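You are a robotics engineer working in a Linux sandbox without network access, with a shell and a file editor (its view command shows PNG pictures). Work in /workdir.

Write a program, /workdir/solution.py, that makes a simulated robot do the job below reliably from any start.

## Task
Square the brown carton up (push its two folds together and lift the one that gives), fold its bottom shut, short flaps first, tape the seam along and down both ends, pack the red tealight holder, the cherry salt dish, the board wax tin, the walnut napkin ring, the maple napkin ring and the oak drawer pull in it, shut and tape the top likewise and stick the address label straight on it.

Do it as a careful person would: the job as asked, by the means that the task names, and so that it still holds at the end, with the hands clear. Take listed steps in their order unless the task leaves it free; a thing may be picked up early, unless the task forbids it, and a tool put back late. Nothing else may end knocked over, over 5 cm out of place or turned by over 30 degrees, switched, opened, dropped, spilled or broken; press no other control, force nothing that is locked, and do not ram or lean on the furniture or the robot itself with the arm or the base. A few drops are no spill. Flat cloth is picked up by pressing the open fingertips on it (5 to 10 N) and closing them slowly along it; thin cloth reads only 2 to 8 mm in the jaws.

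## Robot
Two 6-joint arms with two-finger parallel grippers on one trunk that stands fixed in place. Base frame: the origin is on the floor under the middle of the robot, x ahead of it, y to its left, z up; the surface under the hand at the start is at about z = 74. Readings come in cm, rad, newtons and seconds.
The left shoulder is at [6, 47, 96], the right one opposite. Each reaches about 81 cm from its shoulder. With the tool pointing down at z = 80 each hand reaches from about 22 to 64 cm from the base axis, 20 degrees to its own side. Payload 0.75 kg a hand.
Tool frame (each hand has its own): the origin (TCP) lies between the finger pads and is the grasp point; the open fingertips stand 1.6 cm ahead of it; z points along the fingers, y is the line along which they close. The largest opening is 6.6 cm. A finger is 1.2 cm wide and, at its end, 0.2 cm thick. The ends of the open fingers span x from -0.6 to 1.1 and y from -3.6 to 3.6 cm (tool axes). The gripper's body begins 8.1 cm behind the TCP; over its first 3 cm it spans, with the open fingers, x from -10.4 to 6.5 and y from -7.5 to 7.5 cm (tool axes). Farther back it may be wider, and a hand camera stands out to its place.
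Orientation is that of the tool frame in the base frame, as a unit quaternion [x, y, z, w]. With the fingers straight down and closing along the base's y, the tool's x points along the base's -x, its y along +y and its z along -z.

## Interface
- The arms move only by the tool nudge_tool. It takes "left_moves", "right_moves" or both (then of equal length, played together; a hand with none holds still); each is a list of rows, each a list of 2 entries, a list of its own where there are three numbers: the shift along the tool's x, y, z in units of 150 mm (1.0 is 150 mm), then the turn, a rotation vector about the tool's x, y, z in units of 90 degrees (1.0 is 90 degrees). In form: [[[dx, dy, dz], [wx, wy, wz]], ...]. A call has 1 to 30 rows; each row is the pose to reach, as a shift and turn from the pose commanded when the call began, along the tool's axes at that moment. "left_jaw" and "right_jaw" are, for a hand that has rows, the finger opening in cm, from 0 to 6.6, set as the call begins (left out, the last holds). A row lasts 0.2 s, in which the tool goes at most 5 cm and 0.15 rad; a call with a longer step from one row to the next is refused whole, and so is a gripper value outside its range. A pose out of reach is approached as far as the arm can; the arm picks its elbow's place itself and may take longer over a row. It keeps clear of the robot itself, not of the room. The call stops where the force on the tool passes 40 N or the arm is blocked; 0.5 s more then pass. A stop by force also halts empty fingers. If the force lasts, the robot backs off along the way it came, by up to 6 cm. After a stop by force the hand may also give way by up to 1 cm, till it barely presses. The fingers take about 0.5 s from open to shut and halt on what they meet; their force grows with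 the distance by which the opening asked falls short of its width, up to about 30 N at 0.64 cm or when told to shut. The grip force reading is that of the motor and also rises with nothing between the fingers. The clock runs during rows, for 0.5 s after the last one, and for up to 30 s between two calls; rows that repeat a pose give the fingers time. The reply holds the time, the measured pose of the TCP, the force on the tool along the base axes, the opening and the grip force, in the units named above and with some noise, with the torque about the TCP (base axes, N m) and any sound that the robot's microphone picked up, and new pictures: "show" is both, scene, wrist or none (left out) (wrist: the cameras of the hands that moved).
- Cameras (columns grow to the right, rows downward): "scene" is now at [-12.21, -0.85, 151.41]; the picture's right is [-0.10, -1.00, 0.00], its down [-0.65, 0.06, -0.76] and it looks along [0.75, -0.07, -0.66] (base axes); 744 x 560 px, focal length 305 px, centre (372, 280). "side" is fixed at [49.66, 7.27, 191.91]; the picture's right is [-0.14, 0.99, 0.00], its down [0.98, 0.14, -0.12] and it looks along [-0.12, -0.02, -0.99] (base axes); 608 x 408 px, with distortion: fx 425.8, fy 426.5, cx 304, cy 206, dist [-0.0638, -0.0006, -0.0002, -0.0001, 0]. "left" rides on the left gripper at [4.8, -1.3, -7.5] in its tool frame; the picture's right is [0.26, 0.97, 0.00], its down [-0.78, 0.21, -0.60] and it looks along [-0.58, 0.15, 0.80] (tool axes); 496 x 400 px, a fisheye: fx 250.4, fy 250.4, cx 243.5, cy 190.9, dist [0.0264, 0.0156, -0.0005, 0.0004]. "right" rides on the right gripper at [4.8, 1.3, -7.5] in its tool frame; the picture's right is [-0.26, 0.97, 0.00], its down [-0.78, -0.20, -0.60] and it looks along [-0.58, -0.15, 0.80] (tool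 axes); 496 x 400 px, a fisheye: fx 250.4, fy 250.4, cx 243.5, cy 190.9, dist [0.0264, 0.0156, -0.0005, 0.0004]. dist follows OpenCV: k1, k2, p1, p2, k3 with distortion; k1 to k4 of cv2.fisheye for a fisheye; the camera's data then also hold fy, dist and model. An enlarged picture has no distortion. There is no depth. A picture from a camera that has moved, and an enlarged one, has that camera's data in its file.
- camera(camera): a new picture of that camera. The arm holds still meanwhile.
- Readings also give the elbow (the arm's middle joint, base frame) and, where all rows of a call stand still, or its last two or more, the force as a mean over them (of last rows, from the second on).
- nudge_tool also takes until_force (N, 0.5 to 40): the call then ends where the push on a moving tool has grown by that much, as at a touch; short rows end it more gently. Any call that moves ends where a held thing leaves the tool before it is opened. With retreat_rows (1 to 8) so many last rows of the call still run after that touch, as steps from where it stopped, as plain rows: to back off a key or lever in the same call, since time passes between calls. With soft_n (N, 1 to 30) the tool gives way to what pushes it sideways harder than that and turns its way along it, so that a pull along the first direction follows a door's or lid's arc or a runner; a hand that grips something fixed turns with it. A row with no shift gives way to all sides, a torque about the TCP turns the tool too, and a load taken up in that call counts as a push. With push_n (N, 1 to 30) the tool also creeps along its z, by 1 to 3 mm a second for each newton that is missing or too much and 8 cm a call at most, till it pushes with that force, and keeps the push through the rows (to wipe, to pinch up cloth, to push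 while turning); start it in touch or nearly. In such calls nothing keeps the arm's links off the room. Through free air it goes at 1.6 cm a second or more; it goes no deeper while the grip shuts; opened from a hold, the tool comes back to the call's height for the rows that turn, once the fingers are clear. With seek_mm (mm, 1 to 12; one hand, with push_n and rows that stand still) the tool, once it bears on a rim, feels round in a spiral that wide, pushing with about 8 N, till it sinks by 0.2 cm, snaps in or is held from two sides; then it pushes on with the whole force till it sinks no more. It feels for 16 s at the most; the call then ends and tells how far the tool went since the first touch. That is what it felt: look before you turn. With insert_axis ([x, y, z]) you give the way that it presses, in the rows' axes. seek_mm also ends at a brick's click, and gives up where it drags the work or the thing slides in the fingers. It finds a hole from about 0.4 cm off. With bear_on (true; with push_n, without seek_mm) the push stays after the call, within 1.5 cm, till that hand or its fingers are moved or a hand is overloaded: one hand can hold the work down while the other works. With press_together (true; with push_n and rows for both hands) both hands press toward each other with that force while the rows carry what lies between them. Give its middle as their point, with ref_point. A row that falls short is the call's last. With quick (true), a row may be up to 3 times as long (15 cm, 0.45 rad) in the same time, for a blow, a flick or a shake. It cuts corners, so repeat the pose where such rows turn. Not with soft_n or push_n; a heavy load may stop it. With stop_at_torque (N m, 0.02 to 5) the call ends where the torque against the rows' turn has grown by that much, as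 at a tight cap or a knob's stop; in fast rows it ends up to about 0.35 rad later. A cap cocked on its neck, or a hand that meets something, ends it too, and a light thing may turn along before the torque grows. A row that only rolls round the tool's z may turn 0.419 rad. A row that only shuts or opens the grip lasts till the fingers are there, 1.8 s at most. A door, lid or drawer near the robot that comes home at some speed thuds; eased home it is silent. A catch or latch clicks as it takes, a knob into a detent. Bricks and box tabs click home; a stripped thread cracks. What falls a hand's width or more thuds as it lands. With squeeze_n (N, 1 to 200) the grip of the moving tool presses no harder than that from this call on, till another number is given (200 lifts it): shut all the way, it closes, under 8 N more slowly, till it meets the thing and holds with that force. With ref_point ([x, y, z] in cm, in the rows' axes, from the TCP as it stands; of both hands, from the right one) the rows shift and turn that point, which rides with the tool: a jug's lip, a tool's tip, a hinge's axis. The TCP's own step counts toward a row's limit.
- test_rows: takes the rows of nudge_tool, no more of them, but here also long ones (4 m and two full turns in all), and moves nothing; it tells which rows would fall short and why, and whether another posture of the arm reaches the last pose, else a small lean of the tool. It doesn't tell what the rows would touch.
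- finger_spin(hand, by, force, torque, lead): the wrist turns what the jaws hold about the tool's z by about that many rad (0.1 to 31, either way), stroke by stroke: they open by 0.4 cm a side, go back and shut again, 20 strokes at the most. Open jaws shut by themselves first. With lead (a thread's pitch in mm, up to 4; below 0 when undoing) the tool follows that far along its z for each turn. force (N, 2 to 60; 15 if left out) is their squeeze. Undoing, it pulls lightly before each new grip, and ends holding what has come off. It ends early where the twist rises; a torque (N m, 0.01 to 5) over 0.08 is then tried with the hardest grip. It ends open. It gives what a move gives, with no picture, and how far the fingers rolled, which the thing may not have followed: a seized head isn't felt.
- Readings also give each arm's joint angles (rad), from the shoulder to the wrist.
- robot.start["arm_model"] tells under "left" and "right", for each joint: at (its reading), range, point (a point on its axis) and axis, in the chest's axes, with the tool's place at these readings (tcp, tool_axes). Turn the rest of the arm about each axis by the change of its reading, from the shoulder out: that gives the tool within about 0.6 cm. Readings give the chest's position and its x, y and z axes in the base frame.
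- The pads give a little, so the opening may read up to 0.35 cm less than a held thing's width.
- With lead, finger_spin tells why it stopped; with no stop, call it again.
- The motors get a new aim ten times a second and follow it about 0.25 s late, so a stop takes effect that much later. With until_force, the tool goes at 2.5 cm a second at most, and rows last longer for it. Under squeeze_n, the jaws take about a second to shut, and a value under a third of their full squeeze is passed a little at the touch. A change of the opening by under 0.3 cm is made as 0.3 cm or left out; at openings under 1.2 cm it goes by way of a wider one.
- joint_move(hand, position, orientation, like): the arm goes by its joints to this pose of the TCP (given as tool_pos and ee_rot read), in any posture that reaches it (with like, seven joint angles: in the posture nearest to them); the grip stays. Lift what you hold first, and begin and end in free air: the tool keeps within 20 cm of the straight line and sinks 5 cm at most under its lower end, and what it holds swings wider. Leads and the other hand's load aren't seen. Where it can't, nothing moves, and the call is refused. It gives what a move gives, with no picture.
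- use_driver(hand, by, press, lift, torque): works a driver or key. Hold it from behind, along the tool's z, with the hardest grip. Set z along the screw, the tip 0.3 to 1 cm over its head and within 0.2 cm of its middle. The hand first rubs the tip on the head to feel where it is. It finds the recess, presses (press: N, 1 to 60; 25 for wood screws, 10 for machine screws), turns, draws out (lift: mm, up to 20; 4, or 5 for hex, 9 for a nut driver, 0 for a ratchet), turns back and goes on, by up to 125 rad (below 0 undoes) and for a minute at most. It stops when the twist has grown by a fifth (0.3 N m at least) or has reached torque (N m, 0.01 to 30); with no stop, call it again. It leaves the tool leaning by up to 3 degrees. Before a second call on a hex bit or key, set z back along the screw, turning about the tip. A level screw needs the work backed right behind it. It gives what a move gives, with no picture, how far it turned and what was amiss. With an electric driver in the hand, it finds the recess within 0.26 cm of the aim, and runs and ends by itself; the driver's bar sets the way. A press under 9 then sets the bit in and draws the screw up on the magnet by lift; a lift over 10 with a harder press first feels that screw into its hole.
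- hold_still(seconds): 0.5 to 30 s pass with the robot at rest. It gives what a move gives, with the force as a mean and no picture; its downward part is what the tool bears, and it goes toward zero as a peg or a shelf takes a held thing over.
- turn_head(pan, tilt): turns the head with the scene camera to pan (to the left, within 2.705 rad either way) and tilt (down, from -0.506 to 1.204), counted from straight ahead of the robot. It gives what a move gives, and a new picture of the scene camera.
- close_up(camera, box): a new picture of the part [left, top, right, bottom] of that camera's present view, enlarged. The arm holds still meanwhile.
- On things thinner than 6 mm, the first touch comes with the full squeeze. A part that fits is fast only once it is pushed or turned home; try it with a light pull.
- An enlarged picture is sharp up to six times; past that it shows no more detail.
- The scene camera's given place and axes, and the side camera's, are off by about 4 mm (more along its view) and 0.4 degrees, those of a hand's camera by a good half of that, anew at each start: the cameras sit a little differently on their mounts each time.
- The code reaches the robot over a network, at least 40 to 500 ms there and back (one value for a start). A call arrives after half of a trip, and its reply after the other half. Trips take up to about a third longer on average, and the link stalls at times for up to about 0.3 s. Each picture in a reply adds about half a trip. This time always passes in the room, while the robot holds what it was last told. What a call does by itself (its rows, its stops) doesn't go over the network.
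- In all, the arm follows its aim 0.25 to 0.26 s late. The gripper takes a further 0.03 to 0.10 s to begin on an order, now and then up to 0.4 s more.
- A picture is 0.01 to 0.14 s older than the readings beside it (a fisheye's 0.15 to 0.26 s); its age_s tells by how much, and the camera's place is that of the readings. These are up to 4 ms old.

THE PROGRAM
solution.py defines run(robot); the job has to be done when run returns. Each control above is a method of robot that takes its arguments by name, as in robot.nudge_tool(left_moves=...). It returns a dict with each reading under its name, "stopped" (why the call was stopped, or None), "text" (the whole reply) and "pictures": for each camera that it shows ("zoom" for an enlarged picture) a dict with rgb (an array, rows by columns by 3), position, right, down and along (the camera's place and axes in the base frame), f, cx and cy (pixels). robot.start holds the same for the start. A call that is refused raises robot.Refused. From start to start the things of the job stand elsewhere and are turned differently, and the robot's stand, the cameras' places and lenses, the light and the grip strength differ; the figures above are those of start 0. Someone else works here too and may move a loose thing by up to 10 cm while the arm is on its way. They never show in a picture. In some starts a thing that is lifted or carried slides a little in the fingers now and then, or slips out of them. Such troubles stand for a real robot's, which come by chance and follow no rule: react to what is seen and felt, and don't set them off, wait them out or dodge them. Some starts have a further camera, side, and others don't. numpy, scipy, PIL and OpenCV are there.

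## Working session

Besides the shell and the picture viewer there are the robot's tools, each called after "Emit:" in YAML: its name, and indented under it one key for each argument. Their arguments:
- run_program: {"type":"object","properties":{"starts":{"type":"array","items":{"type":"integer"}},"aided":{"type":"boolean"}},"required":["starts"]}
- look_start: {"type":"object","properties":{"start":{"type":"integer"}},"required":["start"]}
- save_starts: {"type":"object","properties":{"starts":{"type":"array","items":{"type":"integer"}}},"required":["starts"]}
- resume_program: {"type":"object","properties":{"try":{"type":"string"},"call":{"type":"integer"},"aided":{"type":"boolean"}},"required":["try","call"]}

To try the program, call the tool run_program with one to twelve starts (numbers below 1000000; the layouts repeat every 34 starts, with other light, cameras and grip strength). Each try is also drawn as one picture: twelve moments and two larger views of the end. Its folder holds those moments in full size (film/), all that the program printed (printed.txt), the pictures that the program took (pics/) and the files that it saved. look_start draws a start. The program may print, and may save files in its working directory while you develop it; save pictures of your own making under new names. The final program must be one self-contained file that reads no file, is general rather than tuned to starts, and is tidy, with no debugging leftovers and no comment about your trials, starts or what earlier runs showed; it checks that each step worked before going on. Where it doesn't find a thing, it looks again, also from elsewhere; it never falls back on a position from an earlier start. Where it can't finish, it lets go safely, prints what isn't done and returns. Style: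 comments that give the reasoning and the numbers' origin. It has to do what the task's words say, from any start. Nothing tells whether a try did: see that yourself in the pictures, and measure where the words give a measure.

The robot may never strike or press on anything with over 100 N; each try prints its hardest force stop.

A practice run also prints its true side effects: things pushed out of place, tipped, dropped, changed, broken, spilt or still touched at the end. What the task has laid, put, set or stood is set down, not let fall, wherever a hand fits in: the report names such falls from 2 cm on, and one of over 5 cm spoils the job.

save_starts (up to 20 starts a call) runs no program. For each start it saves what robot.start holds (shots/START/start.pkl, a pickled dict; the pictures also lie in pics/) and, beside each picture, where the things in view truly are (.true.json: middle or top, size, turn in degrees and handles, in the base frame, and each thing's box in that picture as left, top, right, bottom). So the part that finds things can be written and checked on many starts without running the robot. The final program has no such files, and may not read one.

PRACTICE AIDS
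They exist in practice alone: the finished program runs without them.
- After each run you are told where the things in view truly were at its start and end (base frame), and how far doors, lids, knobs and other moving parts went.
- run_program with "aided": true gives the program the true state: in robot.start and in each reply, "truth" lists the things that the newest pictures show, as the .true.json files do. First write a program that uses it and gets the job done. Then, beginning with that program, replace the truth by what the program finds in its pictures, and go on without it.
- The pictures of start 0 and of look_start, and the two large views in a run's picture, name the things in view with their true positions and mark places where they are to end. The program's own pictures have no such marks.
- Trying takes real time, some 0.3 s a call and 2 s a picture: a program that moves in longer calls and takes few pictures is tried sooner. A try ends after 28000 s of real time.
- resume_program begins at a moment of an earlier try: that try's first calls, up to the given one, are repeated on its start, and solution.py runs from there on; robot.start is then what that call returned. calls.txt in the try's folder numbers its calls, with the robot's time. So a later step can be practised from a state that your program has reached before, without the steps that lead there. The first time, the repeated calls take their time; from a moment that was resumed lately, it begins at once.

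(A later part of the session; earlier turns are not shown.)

```bash
cd /workdir; ls dev; ls runs | tail -5
```

```text
L
base.py
e1.py
e10.py
e11.py
e12.py
e13.py
e14.py
e15.py
e16.py
e2.py
e3.py
e4.py
e5.py
e6.py
e7.py
e8.py
e9.py
fitcal.py
fitcal2.py
fitfr.py
layouts.py
lib2.py
lib3.py
mk.sh
mock.py
util.py
046_start27
047_start110
047_start27
047_start3
048_start27
```

```bash
cd /workdir/dev; cat base.py; echo ------; cat lib2.py; echo ------; cat lib3.py; echo -----; cat e14.py
```

```text
import numpy as np, json, time, pickle, re
import cv2
from scipy.spatial.transform import Rotation as Rot
from PIL import Image
np.set_printoptions(precision=2, suppress=True, linewidth=200)
rad=np.radians; deg=np.degrees
X,Y,Z=np.eye(3)
def unit(v):
    v=np.asarray(v,float); return v/np.linalg.norm(v)
def rot(axis,ang): return Rot.from_rotvec(unit(axis)*ang).as_matrix()
def rotvec(R): return Rot.from_matrix(R).as_rotvec()
def frame(z,y):
    z=unit(z); y=unit(np.asarray(y,float)-z*np.dot(y,z)); return np.column_stack([np.cross(y,z),y,z])
def frame_zx(z,x):
    z=unit(z); x=unit(np.asarray(x,float)-z*np.dot(x,z)); return np.column_stack([x,np.cross(z,x),z])
def V(*a): return np.array(a,float)
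DOWN=frame(-Z,Y)
SIDE={'left':1.0,'right':-1.0}
LO=V(-3.054,-1.815,0.035,-3.054,-1.8326,-3.054); HI=V(3.054,1.2217,3.107,3.054,2.199,3.054)
UP,FORE,HAND,BEND=30.59,30.0,20.0,0.1974
def fk0(hand,q):
    s=SIDE[hand]
    R1=rot(Z,-s*q[0]); sh=V(6,47*s,96)
    el=sh+R1@rot(Y,q[1]+BEND)@Z*UP
    R3=R1@rot(Y,q[1]+q[2]); wr=el+R3@Z*FORE
    R=R3@rot(Z,-s*q[3])@rot(Y,q[4])@rot(Z,-s*q[5])
    return wr+R@Z*HAND,R,el,wr
def ik0(hand,p,R):
    s=SIDE[hand]; w=p-R[:,2]*HAND-V(6,47*s,96)
    d=np.linalg.norm(w); c=(d*d-UP*UP-FORE*FORE)/(2*UP*FORE)
    if abs(c)>1: return []
    e=np.arccos(c); a=np.arctan2(np.hypot(w[0],w[1]),w[2])-np.arctan2(FORE*np.sin(e),UP+FORE*np.cos(e))
    q1=-s*np.arctan2(w[1],w[0]); q2=a-BEND; q3=e+BEND
    M=(rot(Z,-s*q1)@rot(Y,q2+q3)).T@R
    out=[]
    for sg in (1,-1):
        q5=sg*np.arccos(np.clip(M[2,2],-1,1))
        q4=np.arctan2(sg*M[1,2],sg*M[0,2]); q6=np.arctan2(sg*M[2,1],-sg*M[2,0])
        q=V(q1,q2,q3,-s*q4,q5,-s*q6)
        out.append(q)
    return out
CAL={h:[np.zeros(6),np.zeros(3)] for h in SIDE}
def cal27():
    CAL['left']=[rad([-1.28,.09,-.48,3.84,.05,0]),V(-.17,.27,-.03)]; CAL['right']=[rad([-.38,-.12,-.15,1.76,3.77,0]),V(1.26,-.28,-.16)]
def fk(hand,q):
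    p,R,el,wr=fk0(hand,q+CAL[hand][0]); c=CAL[hand][1]; return p+c,R,el+c,wr+c
def ik(hand,p,R):
    qs=[(q-CAL[hand][0]+np.pi)%(2*np.pi)-np.pi for q in ik0(hand,p-CAL[hand][1],R)]
    return [q for q in qs if np.all(q>=LO) and np.all(q<=HI)]
SOFT=rad([0.5,0.14,0.14,1.0,0.4,1.0]); RUB=rad([0.1,0.23,0.2,0.18,0.22,0.17]); BIAS=rad([0,0.2,-0.14,0,0,-0.1])
def torques(h,q,loads):
    s=SIDE[h]; p,R,el,wr=fk0(h,q); sh=V(6,47*s,96); R1=rot(Z,-s*q[0]); R3=R1@rot(Y,q[1]+q[2])
    ax=[(-s*Z,sh),(R1@Y,sh),(R1@Y,el),(-s*R3@Z,wr),(R3@rot(Z,-s*q[3])@Y,wr),(-s*R[:,2],wr)]
    fs=[(-9.81*m*Z,c,j) for m,c,j in [(0.8,sh+0.7*(el-sh),1),(0.75,(el+wr)/2,2),(0.12,wr+3*R[:,2],4),(0.75,wr+R@V(-1,0,10),5)]]+[(F,p+R@c,5) for F,c in loads]
    return np.array([sum(np.cross(c-o,F)@a for F,c,j in fs if j>=i)/100 for i,(a,o) in enumerate(ax)])
def lag(h,q,way,loads=()):
    t=torques(h,q,loads)*SOFT
    return t+BIAS-way*(RUB+0.55*np.abs(t))
def q6(q7): return np.delete(np.asarray(q7,float),2)
def q7(q): return [float(v) for v in np.insert(q,2,0.0)]

def log(*a):
    with open('log.txt','a') as f: print(*a,file=f)
class Bot:
    def __init__(s,robot):
        s.rb=robot; s.r=robot.start; s.cmd={}; s.nom={}; s.qd={}; s.way={h:np.zeros(6) for h in SIDE}; s.load={h:[] for h in SIDE}; s.n=0; s.truth={}; s.seen={}
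        for h in SIDE: s.sync(h)
        s.take(s.r,False)
    def take(s,r,count=True):
        if count: s.n+=1
        if 'left_tool_pos' in r: s.r=r
        if r.get('truth'): s.truth={t['name']:t for t in r['truth']}; s.seen.update(s.truth)
        return r
    def read(s,h): return np.array(s.r[h+'_tool_pos'],float),Rot.from_quat(s.r[h+'_ee_rot']).as_matrix()
    def pose(s,h):
        q=s.q(h); p,R=fk(h,q)[:2]; return p+s.read(h)[0]-fk0(h,q)[0],R
    def sync(s,h): s.cmd[h]=s.pose(h); s.nom[h]=s.read(h); s.qd[h]=s.q(h)
    def force(s,h): return np.array(s.r[h+'_force'],float)
    def q(s,h): return q6(s.r[h+'_joint angles'])
    def jmove(s,h,p,R,like=None):
        qs=ik(h,p,R)
        if not qs: log('  UNREACHABLE jmove',h,p); raise SystemExit
        like=s.q(h) if like is None else like
        q=min(qs,key=lambda a:np.abs(a-like).sum()); s.way[h]=np.clip((q-s.q(h))/rad(2),-1,1)*0.7; s.qd[h]=q
        q=q-lag(h,q,s.way[h],s.load[h]); p0,R0=fk0(h,q)[:2]
        r=s.take(s.rb.joint_move(hand=h,position=[float(v) for v in p0],orientation=[float(v) for v in Rot.from_matrix(R0).as_quat()],like=q7(q)))
        s.cmd[h]=(np.array(p,float),R); s.nom[h]=(p0,R0)
        if r['stopped']: log('  jmove stopped',r['stopped']); s.sync(h)
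        return r
    def move(s,left=None,right=None,step=4.0,turn=0.12,hold=0,press={},**kw):
        ways={h:([w] if isinstance(w,tuple) else list(w)) for h,w in (('left',left),('right',right)) if w is not None}
        n=max(len(w) for w in ways.values())
        rows={h:[] for h in ways}; last={h:s.cmd[h] for h in ways}
        for i in range(n):
            tg={h:w[min(i,len(w)-1)] for h,w in ways.items()}
            tg={h:(np.asarray(t[0],float),last[h][1] if t[1] is None else t[1]) for h,t in tg.items()}
            k=1
            for h in ways:
                k=max(k,int(np.ceil(np.linalg.norm(tg[h][0]-last[h][0])/step-1e-6)),int(np.ceil(np.linalg.norm(rotvec(last[h][1].T@tg[h][1]))/turn-1e-6)))
            for h in ways:
                p0,R0=last[h]; p1,R1=tg[h]; w=rotvec(R0.T@R1)
                rows[h]+=[(p0+(p1-p0)*j/k,R0@Rot.from_rotvec(w*j/k).as_matrix()) for j in range(1,k+1)]
                last[h]=tg[h]
        nom={h:[] for h in ways}
        for h in ways:
            q=s.qd[h]; w=s.way[h]
            for i,(p,R) in enumerate(rows[h]):
                qs=ik(h,p,R)
                if not qs: log(f'  UNREACHABLE {h} row {i} of {len(rows[h])}',p); raise SystemExit
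                q2=min(qs,key=lambda a:np.abs(a-q).sum())
                if np.abs(q2-q).max()>0.9: log(f'  JUMP {h} row {i} of {len(rows[h])}',q,q2); raise SystemExit
                w=np.clip(w+(q2-q)/rad(0.08),-1,1); q=q2
                nom[h].append(fk0(h,q-lag(h,q,w,s.load[h]+press.get(h,[])))[:2])
            s.qd[h]=q; s.way[h]=w
        rows0,nom0=rows,nom; rows={h:[] for h in ways}; nom={h:[] for h in ways}
        for i in range(len(next(iter(rows0.values())))):
            prev={h:nom0[h][i-1] if i else s.nom[h] for h in ways}
            k=max(int(np.ceil(max(np.linalg.norm(nom0[h][i][0]-prev[h][0])/4.9,np.linalg.norm(rotvec(prev[h][1].T@nom0[h][i][1]))/0.148,1e-6))) for h in ways)
            for h in ways:
                (p0,R0),(p1,R1)=prev[h],nom0[h][i]
                for j in range(1,k+1): rows[h].append(rows0[h][i]); nom[h].append((p0+(p1-p0)*j/k,R0@Rot.from_rotvec(rotvec(R0.T@R1)*j/k).as_matrix()))
        for h in ways: rows[h]+=[rows[h][-1]]*hold; nom[h]+=[nom[h][-1]]*hold
        N=len(next(iter(rows.values())))
        for a in range(0,N,30):
            args=dict(kw)
            for h in ways:
                p0,R0=s.nom[h]
                if 'axis' in args: args['insert_axis']=(s.cmd[h][1].T@args.pop('axis')).tolist()
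                args[h+'_moves']=[[(R0.T@(p-p0)/15).tolist(),(rotvec(R0.T@R)/(np.pi/2)).tolist()] for p,R in nom[h][a:a+30]]
            r=s.take(s.rb.nudge_tool(**args))
            for h in ways:
                s.cmd[h]=rows[h][a:a+30][-1]; s.nom[h]=nom[h][a:a+30][-1]
                if r['stopped']: s.sync(h)
            ex=[l for l in r['text'].split('\n') if not re.match(r'(time|left_|right_|chest|head|truth)',l) and 'joints allow' not in l and 'stops so far' not in l and l.strip()]
            if r['stopped']: ex=[l for l in ex if r['stopped'][:20] not in l]
            if ex: log('  text:',' / '.join(ex)[:300])
            if r['stopped']:
                log('  stopped:',r['stopped'].replace('stopped in ','').replace('the force on the tool ','').replace('changed by as much as was asked','TOUCH').split(';')[0][:150]); break
        return r
    def rel(s,h,d,**kw):
        return s.move(**{h:(s.cmd[h][0]+np.asarray(d,float),None)},**kw)
    def jaw(s,h,w,n=3,**kw):
        return s.move(**{h:s.cmd[h],h+'_jaw':w},hold=n-1,**kw)
    def shot(s,name,cam='scene',box=None):
        r=s.take(s.rb.camera(camera=cam) if box is None else s.rb.close_up(camera=cam,box=[int(b) for b in box]))
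        pic=r['pictures'][cam if box is None else 'zoom']
        if box is None and cam=='scene': s.sc=pic
        if name: Image.fromarray(pic['rgb']).save(f'{name}.png')
        return pic
    def st(s,tag='',hands='lr',tr=None):
        with open('rec.pkl','ab') as fh: pickle.dump(dict(n=s.n,tag=tag,cmd=dict(s.cmd),truth=dict(s.seen),r={k:v for k,v in s.r.items() if k not in('pictures','text','truth','arm_model')}),fh)
        o=f'[{s.n}] {tag}'; f=lambda v,n=1:','.join(f'{x:.{n}f}' for x in v)
        for h in SIDE:
            if h[0] in hands:
                p,R=s.pose(h); o+=f' | {h[0]} p={f(p)} e={f(p-s.cmd[h][0])} F={f(s.force(h),0)} w={s.r[h+"_gripper_width"]}'
        log(o+(' | '+s.trs(tr) if tr else ''))
    def tr(s): log('    T:',s.trs('all'))
    def trs(s,keys):
        o=[]
        for n,t in s.truth.items():
            if n=='brown carton': o.insert(0,f'C {t["centre"]} yaw {t["yaw"]:.0f} tilt {t["tilt"]}')
            elif 'now' in t: o.append(''.join(w[0] for w in n[13:].replace(" flap","").replace("bottom","B").replace("top","T").split())+f'={t["now"]:.0f}')
        return ' '.join(sorted(x for x in o if keys=='all' or x[0]=='C' or x[:2] in keys.split()))
def project(pic,P):
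    d=np.asarray(P,float)-pic['position']
    x,y,z=d@pic['right'],d@pic['down'],d@pic['along']
    m=pic.get('model')
    if m=='fisheye':
        r=np.hypot(x,y)+1e-12; t=np.arctan2(r,z); k=pic['dist']; t2=t*t
        td=t*(1+t2*(k[0]+t2*(k[1]+t2*(k[2]+t2*k[3])))); u,v=x*td/r,y*td/r
    else:
        u,v=x/z,y/z
        if m=='radial':
            k1,k2,p1,p2,k3=pic['dist']; r2=u*u+v*v; g=1+r2*(k1+r2*(k2+r2*k3))
            u,v=u*g+2*p1*u*v+p2*(r2+2*u*u),v*g+p1*(r2+2*v*v)+2*p2*u*v
    return np.stack([pic['cx']+pic['f']*u,pic['cy']+pic.get('fy',pic['f'])*v],-1)
def ray(pic,uv):
    uv=np.asarray(uv,float); u=(uv[...,0]-pic['cx'])/pic['f']; v=(uv[...,1]-pic['cy'])/pic.get('fy',pic['f'])
    m=pic.get('model'); w=np.ones_like(u)
    if m=='fisheye':
        td=np.hypot(u,v)+1e-12; t=td.copy(); k=pic['dist']
        for _ in range(8):
            t2=t*t; t=td/(1+t2*(k[0]+t2*(k[1]+t2*(k[2]+t2*k[3]))))
        u,v,w=u*np.sin(t)/td,v*np.sin(t)/td,np.cos(t)
    elif m=='radial':
        k1,k2=pic['dist'][:2]; a,b=u,v
        for _ in range(8):
            r2=a*a+b*b; g=1+r2*(k1+r2*k2); a,b=u/g,v/g
        u,v=a,b
    d=u[...,None]*pic['right']+v[...,None]*pic['down']+w[...,None]*pic['along']
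    return d/np.linalg.norm(d,axis=-1,keepdims=True)
def at_height(pic,uv,z):
    d=ray(pic,uv); return pic['position']+d*((z-pic['position'][2])/d[...,2])[...,None]
def boxat(pic,P,half):
    c=project(pic,P); k=pic['f']*half/np.dot(np.asarray(P)-pic['position'],pic['along']); H,W=pic['rgb'].shape[:2]
    return [max(0,c[0]-k),max(0,c[1]-k*H/W),min(W,c[0]+k),min(H,c[1]+k*H/W)]

def tip(p,R,y=0.0,x=0.0): return (np.asarray(p,float)-R@V(x,y,1.6),R)
CAM_AT={'left':V(4.8,-1.3,-7.5),'right':V(4.8,1.3,-7.5)}
def settle(b,h,p,R=None,n=3,tol=0.08,axes=V(1,1,1)):
    for i in range(n):
        e=(p-b.pose(h)[0])*axes
        if np.abs(e).max()<tol: break
        b.move(**{h:(b.cmd[h][0]+e,R)},hold=1)
def flat(b):
    c=b.seen['brown carton']; a=rad(c['yaw']); u=V(np.cos(a),np.sin(a),0); v=np.cross(Z,u)
    c0=V(*c['centre']); c0[2]=74; A=c0-11*u
    return A,A+22*u,A+38*u,u,v
------
def upbox(b):
    b.shot(None)
    c=b.seen['brown carton']; a=rad(c['yaw']); e=V(np.cos(a),np.sin(a),0)
    w=V(*b.seen['brown carton back wall']['centre']); m=(V(*c['centre'])+w)/2
    if e[0]<0: e=-e
    return V(m[0],m[1],m[2]+5.2),e,np.cross(Z,e)
def lean(x,tx,y,ty):
    """tool down, leaning (wrist) by tx toward x and ty toward y; tool x along x"""
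    return frame_zx(-(Z+np.tan(rad(tx))*x+np.tan(rad(ty))*y),x)
T_B='lB rB bB fB bw'
def short_flaps(b,c,e,n,T=T_B):
    # inward, height, lean right, lean left
    path=[(-2.5,6.3,-10,15),(1.5,6.3,-3,15),(4.5,5.2,8,16),(6.2,3,13,18),(5.8,0,14,18),(4.5,-2,8,10),(2.5,-3.2,2,2),(1.2,-3.6,0,0)]
    def S(sg,i,h,lr,ll):
        R=lean(sg*-n,15,sg*e,lr if sg>0 else ll)
        return tip(c+sg*(e*(11-i)+2.5*n)+Z*(h-0.4),R)
    def both(P,**kw): b.move(left=[S(-1,*p) for p in P],right=[S(1,*p) for p in P],**kw)
    L0,R0=S(-1,*path[0]),S(1,*path[0])
    b.jmove('left',L0[0]+8*Z+8*n,L0[1]); b.jmove('right',V(38,-27,108),R0[1])
    b.move(left=(L0[0]+5*Z,L0[1]),right=(R0[0]-10*n+1*Z,R0[1]),left_jaw=0,right_jaw=0)
    both(path[:1]); b.st('pre',tr=T)
    for p in path[1:]:
        both([p],step=1); b.st(f'{p}',tr=T)
    b.take(b.rb.hold_still(seconds=4)); b.st('held',tr=T)
    both([(3,-1,3,5),(3,5,3,10),(3,9,-8,15)],step=1.5); b.st('free',tr=T)
    b.move(left=(b.cmd['left'][0]+5*Z+3*n,None),right=(b.cmd['right'][0]+3*Z-8*n,None))
    b.move(left=(V(26,22,110),None),right=(V(36,-27,108),None))
def long_flaps(b,c,e,n,T=T_B):
    RR=lean(n,-30,e,0); RL=lean(-n,-30,e,-10)
    path=[(-2.8,6.6),(2,6.6),(5,5.2),(6.5,2.5),(6.3,-0.3)]
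    def S(sg,R,i,h): return tip(c+sg*n*(8.2-i)+Z*h,R)
    def both(P,**kw): return b.move(left=[S(1,RL,*p) for p in P],right=[S(-1,RR,*p) for p in P],**kw)
    b.jmove('left',V(34,22,106),RL); b.jmove('right',V(34,-22,108),RR)
    both(path[:1],left_jaw=0,right_jaw=0); b.st('pre',tr=T)
    for p in path[1:]:
        r=both([p],step=1); b.st(f'{p}',tr=T)
        if r['stopped']: raise SystemExit
    b.take(b.rb.hold_still(seconds=5))
    both([(5,4),(3,8)],step=1.5); b.st('back',tr=T)
    b.move(left=(b.cmd['left'][0]+5*Z,None),right=(V(34,-22,108),None)); b.st('free',tr=T)
def hold(b,c,e,n,at=-7,T=T_B):
    RH=frame(-Z+0.35*e,n)
    b.jmove('left',tip(c+at*e+14*Z,RH)[0],RH)
    b.move(left=tip(c+at*e+8*Z,RH),left_jaw=6.6); b.st('above','l',tr=T)
    b.move(left=tip(c+at*e+0.0*Z,RH),step=1); b.st('hold','l',tr=T)
------
# gun frame: origin roller centre, axes a (handle->head), d (belly), w (plate side)
th=np.linspace(0,2*np.pi,24,endpoint=False)
GUN_HULL=np.vstack([np.c_[1.22*np.cos(th),1.22*np.sin(th),0*th+w] for w in (-2.5,2.6)]+[np.c_[-11.4+5.25*np.cos(th),-5.9+5.25*np.sin(th),0*th+w] for w in (-2.4,2.4)]+[[(0.3,0.6,2.9),(0.3,-0.6,2.9),(-17.5,-1.5,2.9),(-17.5,-8,2.9),(-10,-8,2.9),(-29,-3.4,1.7)]])
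def gun_true(b):
    g=b.seen['red tape gun']; C=V(*g['centre']); H=V(*g['handles'][0]); u=unit(C-H)
    w=np.cross(u,b.pose('right')[1][:,1]); w=unit(w)
    a=rot(w,rad(10.25))@u; d=np.cross(w,a)
    return C+14*a+5.1*d,np.column_stack([a,d,w])
def recal(b,tag='',use=True):
    p,R=b.pose('right'); r,G=gun_true(b); T=R.T@(r-p); Gt=R.T@G
    log(f'  {tag} TCP in gun frame',-Gt.T@T,'slant %.0f'%deg(np.arcsin(Gt[2,0])),'yaw %.0f'%deg(np.arcsin(Gt[1,0])),'w',b.r['right_gripper_width'],'M',b.r['right_moment'])
    if use and np.linalg.norm(T-b.T)<12: b.T=T; b.Gt=Gt
def gtool(b,c,G):
    R=G@b.Gt.T; return (c-R@b.T,R)
def gframe(p,e):
    p=rad(p); a=e*np.cos(p)-Z*np.sin(p); d=-e*np.sin(p)-Z*np.cos(p); return np.column_stack([a,d,np.cross(a,d)])
def gp(b,c,p,e): return gtool(b,c,gframe(p,e))
def grab_gun(b,be=30,ahead=3.8,z=76.3):
    g=b.seen['red tape gun']; ya=rad(g['yaw']); a=V(np.cos(ya),np.sin(ya),0); d=np.cross(a,Z)
    H=V(*g['handles'][0]); be=rad(be); Rg=frame(a*np.sin(be)-Z*np.cos(be),d)
    P=H+ahead*a; P[2]=z
    b.jmove('right',P+26*Z,Rg)
    b.move(right=[(P+8*Z,Rg)],right_jaw=5)
    b.move(right=[(P,Rg)],step=2); b.shot(None)
    b.jaw('right',0,n=6); b.st('gripped','r')
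    if b.r['right_gripper_width']<1.5: raise SystemExit
    p0,R0=b.pose('right'); G0=np.column_stack([a,d,-Z]); r0=V(*g['centre'])+14*a+5.1*d
    b.Gt=R0.T@G0; b.T=R0.T@(r0-p0); recal(b,'grip',False)
    b.load['right']=[(-0.42*9.81*Z,b.T+b.Gt@V(-12.5,-5,0.5))]
    G1=gframe(65,a); w=rotvec(G1@G0.T); way=[]
    for t in np.linspace(0,1,11)[1:]:
        G=Rot.from_rotvec(w*t).as_matrix()@G0; c=r0.copy(); c[2]=74-(GUN_HULL@G[2]).min()+np.interp(t,[0,0.2,0.5,1],[0,0.6,0.8,8]); way.append(gtool(b,c,G))
    b.gun_way=[(p0,R0)]+way
    for k in (2,5,10):
        b.move(right=way[{2:0,5:2,10:5}[k]:k],step=1.5,turn=0.07); recal(b,f'up {k}',k==10)
    return c
def gst(b,tag,hands='lr'):
    r,G=gun_true(b); a=G[:,0]; cc,e2,n2=upb(b); r=r-cc; p,R=b.pose('right'); v=p+R@b.T-cc
    b.st(f'{tag} rigid {v@e2:.1f},{v[2]:.1f} roller {r@e2:.1f},{r@n2:.1f},{r[2]:.1f} p {deg(np.arctan2(-a[2],a@e2)):.0f} lean {deg(np.arcsin(a@n2)):.0f}',hands,tr='bB fB')
def upb(b):
    c=b.seen['brown carton']; a=rad(c['yaw']); e=V(np.cos(a),np.sin(a),0)
    if e[0]<0: e=-e
    n=np.cross(Z,e)
    return V(*c['centre'])+8.2*n+5.2*Z,e,n
def hold2(b,c,e,n,at=-6.5):
    t=rad(40); RH=frame(-Z*np.cos(t)+e*np.sin(t),n)
    b.jmove('left',tip(c+at*e+14*Z+6*n,RH)[0],RH)
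    b.move(left=tip(c+at*e+8*Z,RH),left_jaw=6.6); b.st('above','l',tr='bB fB')
    b.move(left=tip(c+at*e+0.0*Z,RH),step=1); b.st('hold','l',tr='bB fB')
    return RH
-----
def run(robot):
    cal27(); b=Bot(robot)
    b.shot(None); b.shot(None,'side')
    c,e,n=upb(b); bx=boxat(b.sc,c,22); log(c,e)
    b.seen.setdefault('red tape gun',dict(centre=[43,-27,76.9],yaw=0,handles=[[33.6,-28.7,76.9]]))
    b.move(left=(V(36,20,108),None),right=(V(34,-24,108),None))
    r=grab_gun(b); b.shot(None)
    c,e,n=upb(b); RH=hold2(b,c,e,n); c,e,n=upb(b)
    def go(tag,*P,**kw):
        b.move(right=[gp(b,c+x*e+z*Z,p,e) for x,z,p in P],step=0.7,turn=0.05,**kw); gst(b,tag,'r')
    b.move(right=[gp(b,r+6*Z,80,e),gp(b,c+17*e-10*n-4*Z,100,e),gp(b,c+16*e-4*Z,103,e)],step=2,turn=0.08); recal(b); gst(b,'pre')
    go('pre',(15,-5.5,103))
    sd=b.shot(None,'side'); sb=boxat(sd,c+2*e,22)
    go('wall',(10.6,-5.5,103))
    go('up',(10.6,-1,103))
    go('edge',(11.0,1.0,100))
    go('over',(9.5,1.0,90))
    go('top',(6,0.3,78))
    b.shot('g0','side',sb)
    go('top',(2,0,70))
    t=rad(55); hd=-n*np.cos(rad(20))+e*np.sin(rad(20)); RS=frame_zx(-Z*np.cos(t)+hd*np.sin(t),-hd)
    b.move(left=[tip(c-7*e+4*Z,RH),tip(c-11*e+6*Z+6*n,RH)],step=2); gst(b,'left up','l')
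    b.shot('g1','side',sb)
    b.move(left=[tip(c-6*e+6*Z+10*n,RS),tip(c-1*e+3*Z+6*n,RS)],step=2); b.move(left=tip(c-1*e-0.8*Z+6*n,RS),step=1); gst(b,'left aside','l')
    go('top',(-5,-0.3,62))
    go('top',(-11.5,-0.5,50))
    b.shot('g2','side',sb); b.shot('g3','scene',bx)
    go('corner',(-12.2,-1.5,42))
    go('down',(-11.8,-6,38))
    b.shot('g4','scene',bx); b.shot('g5','side',sb); recal(b,use=False)
```

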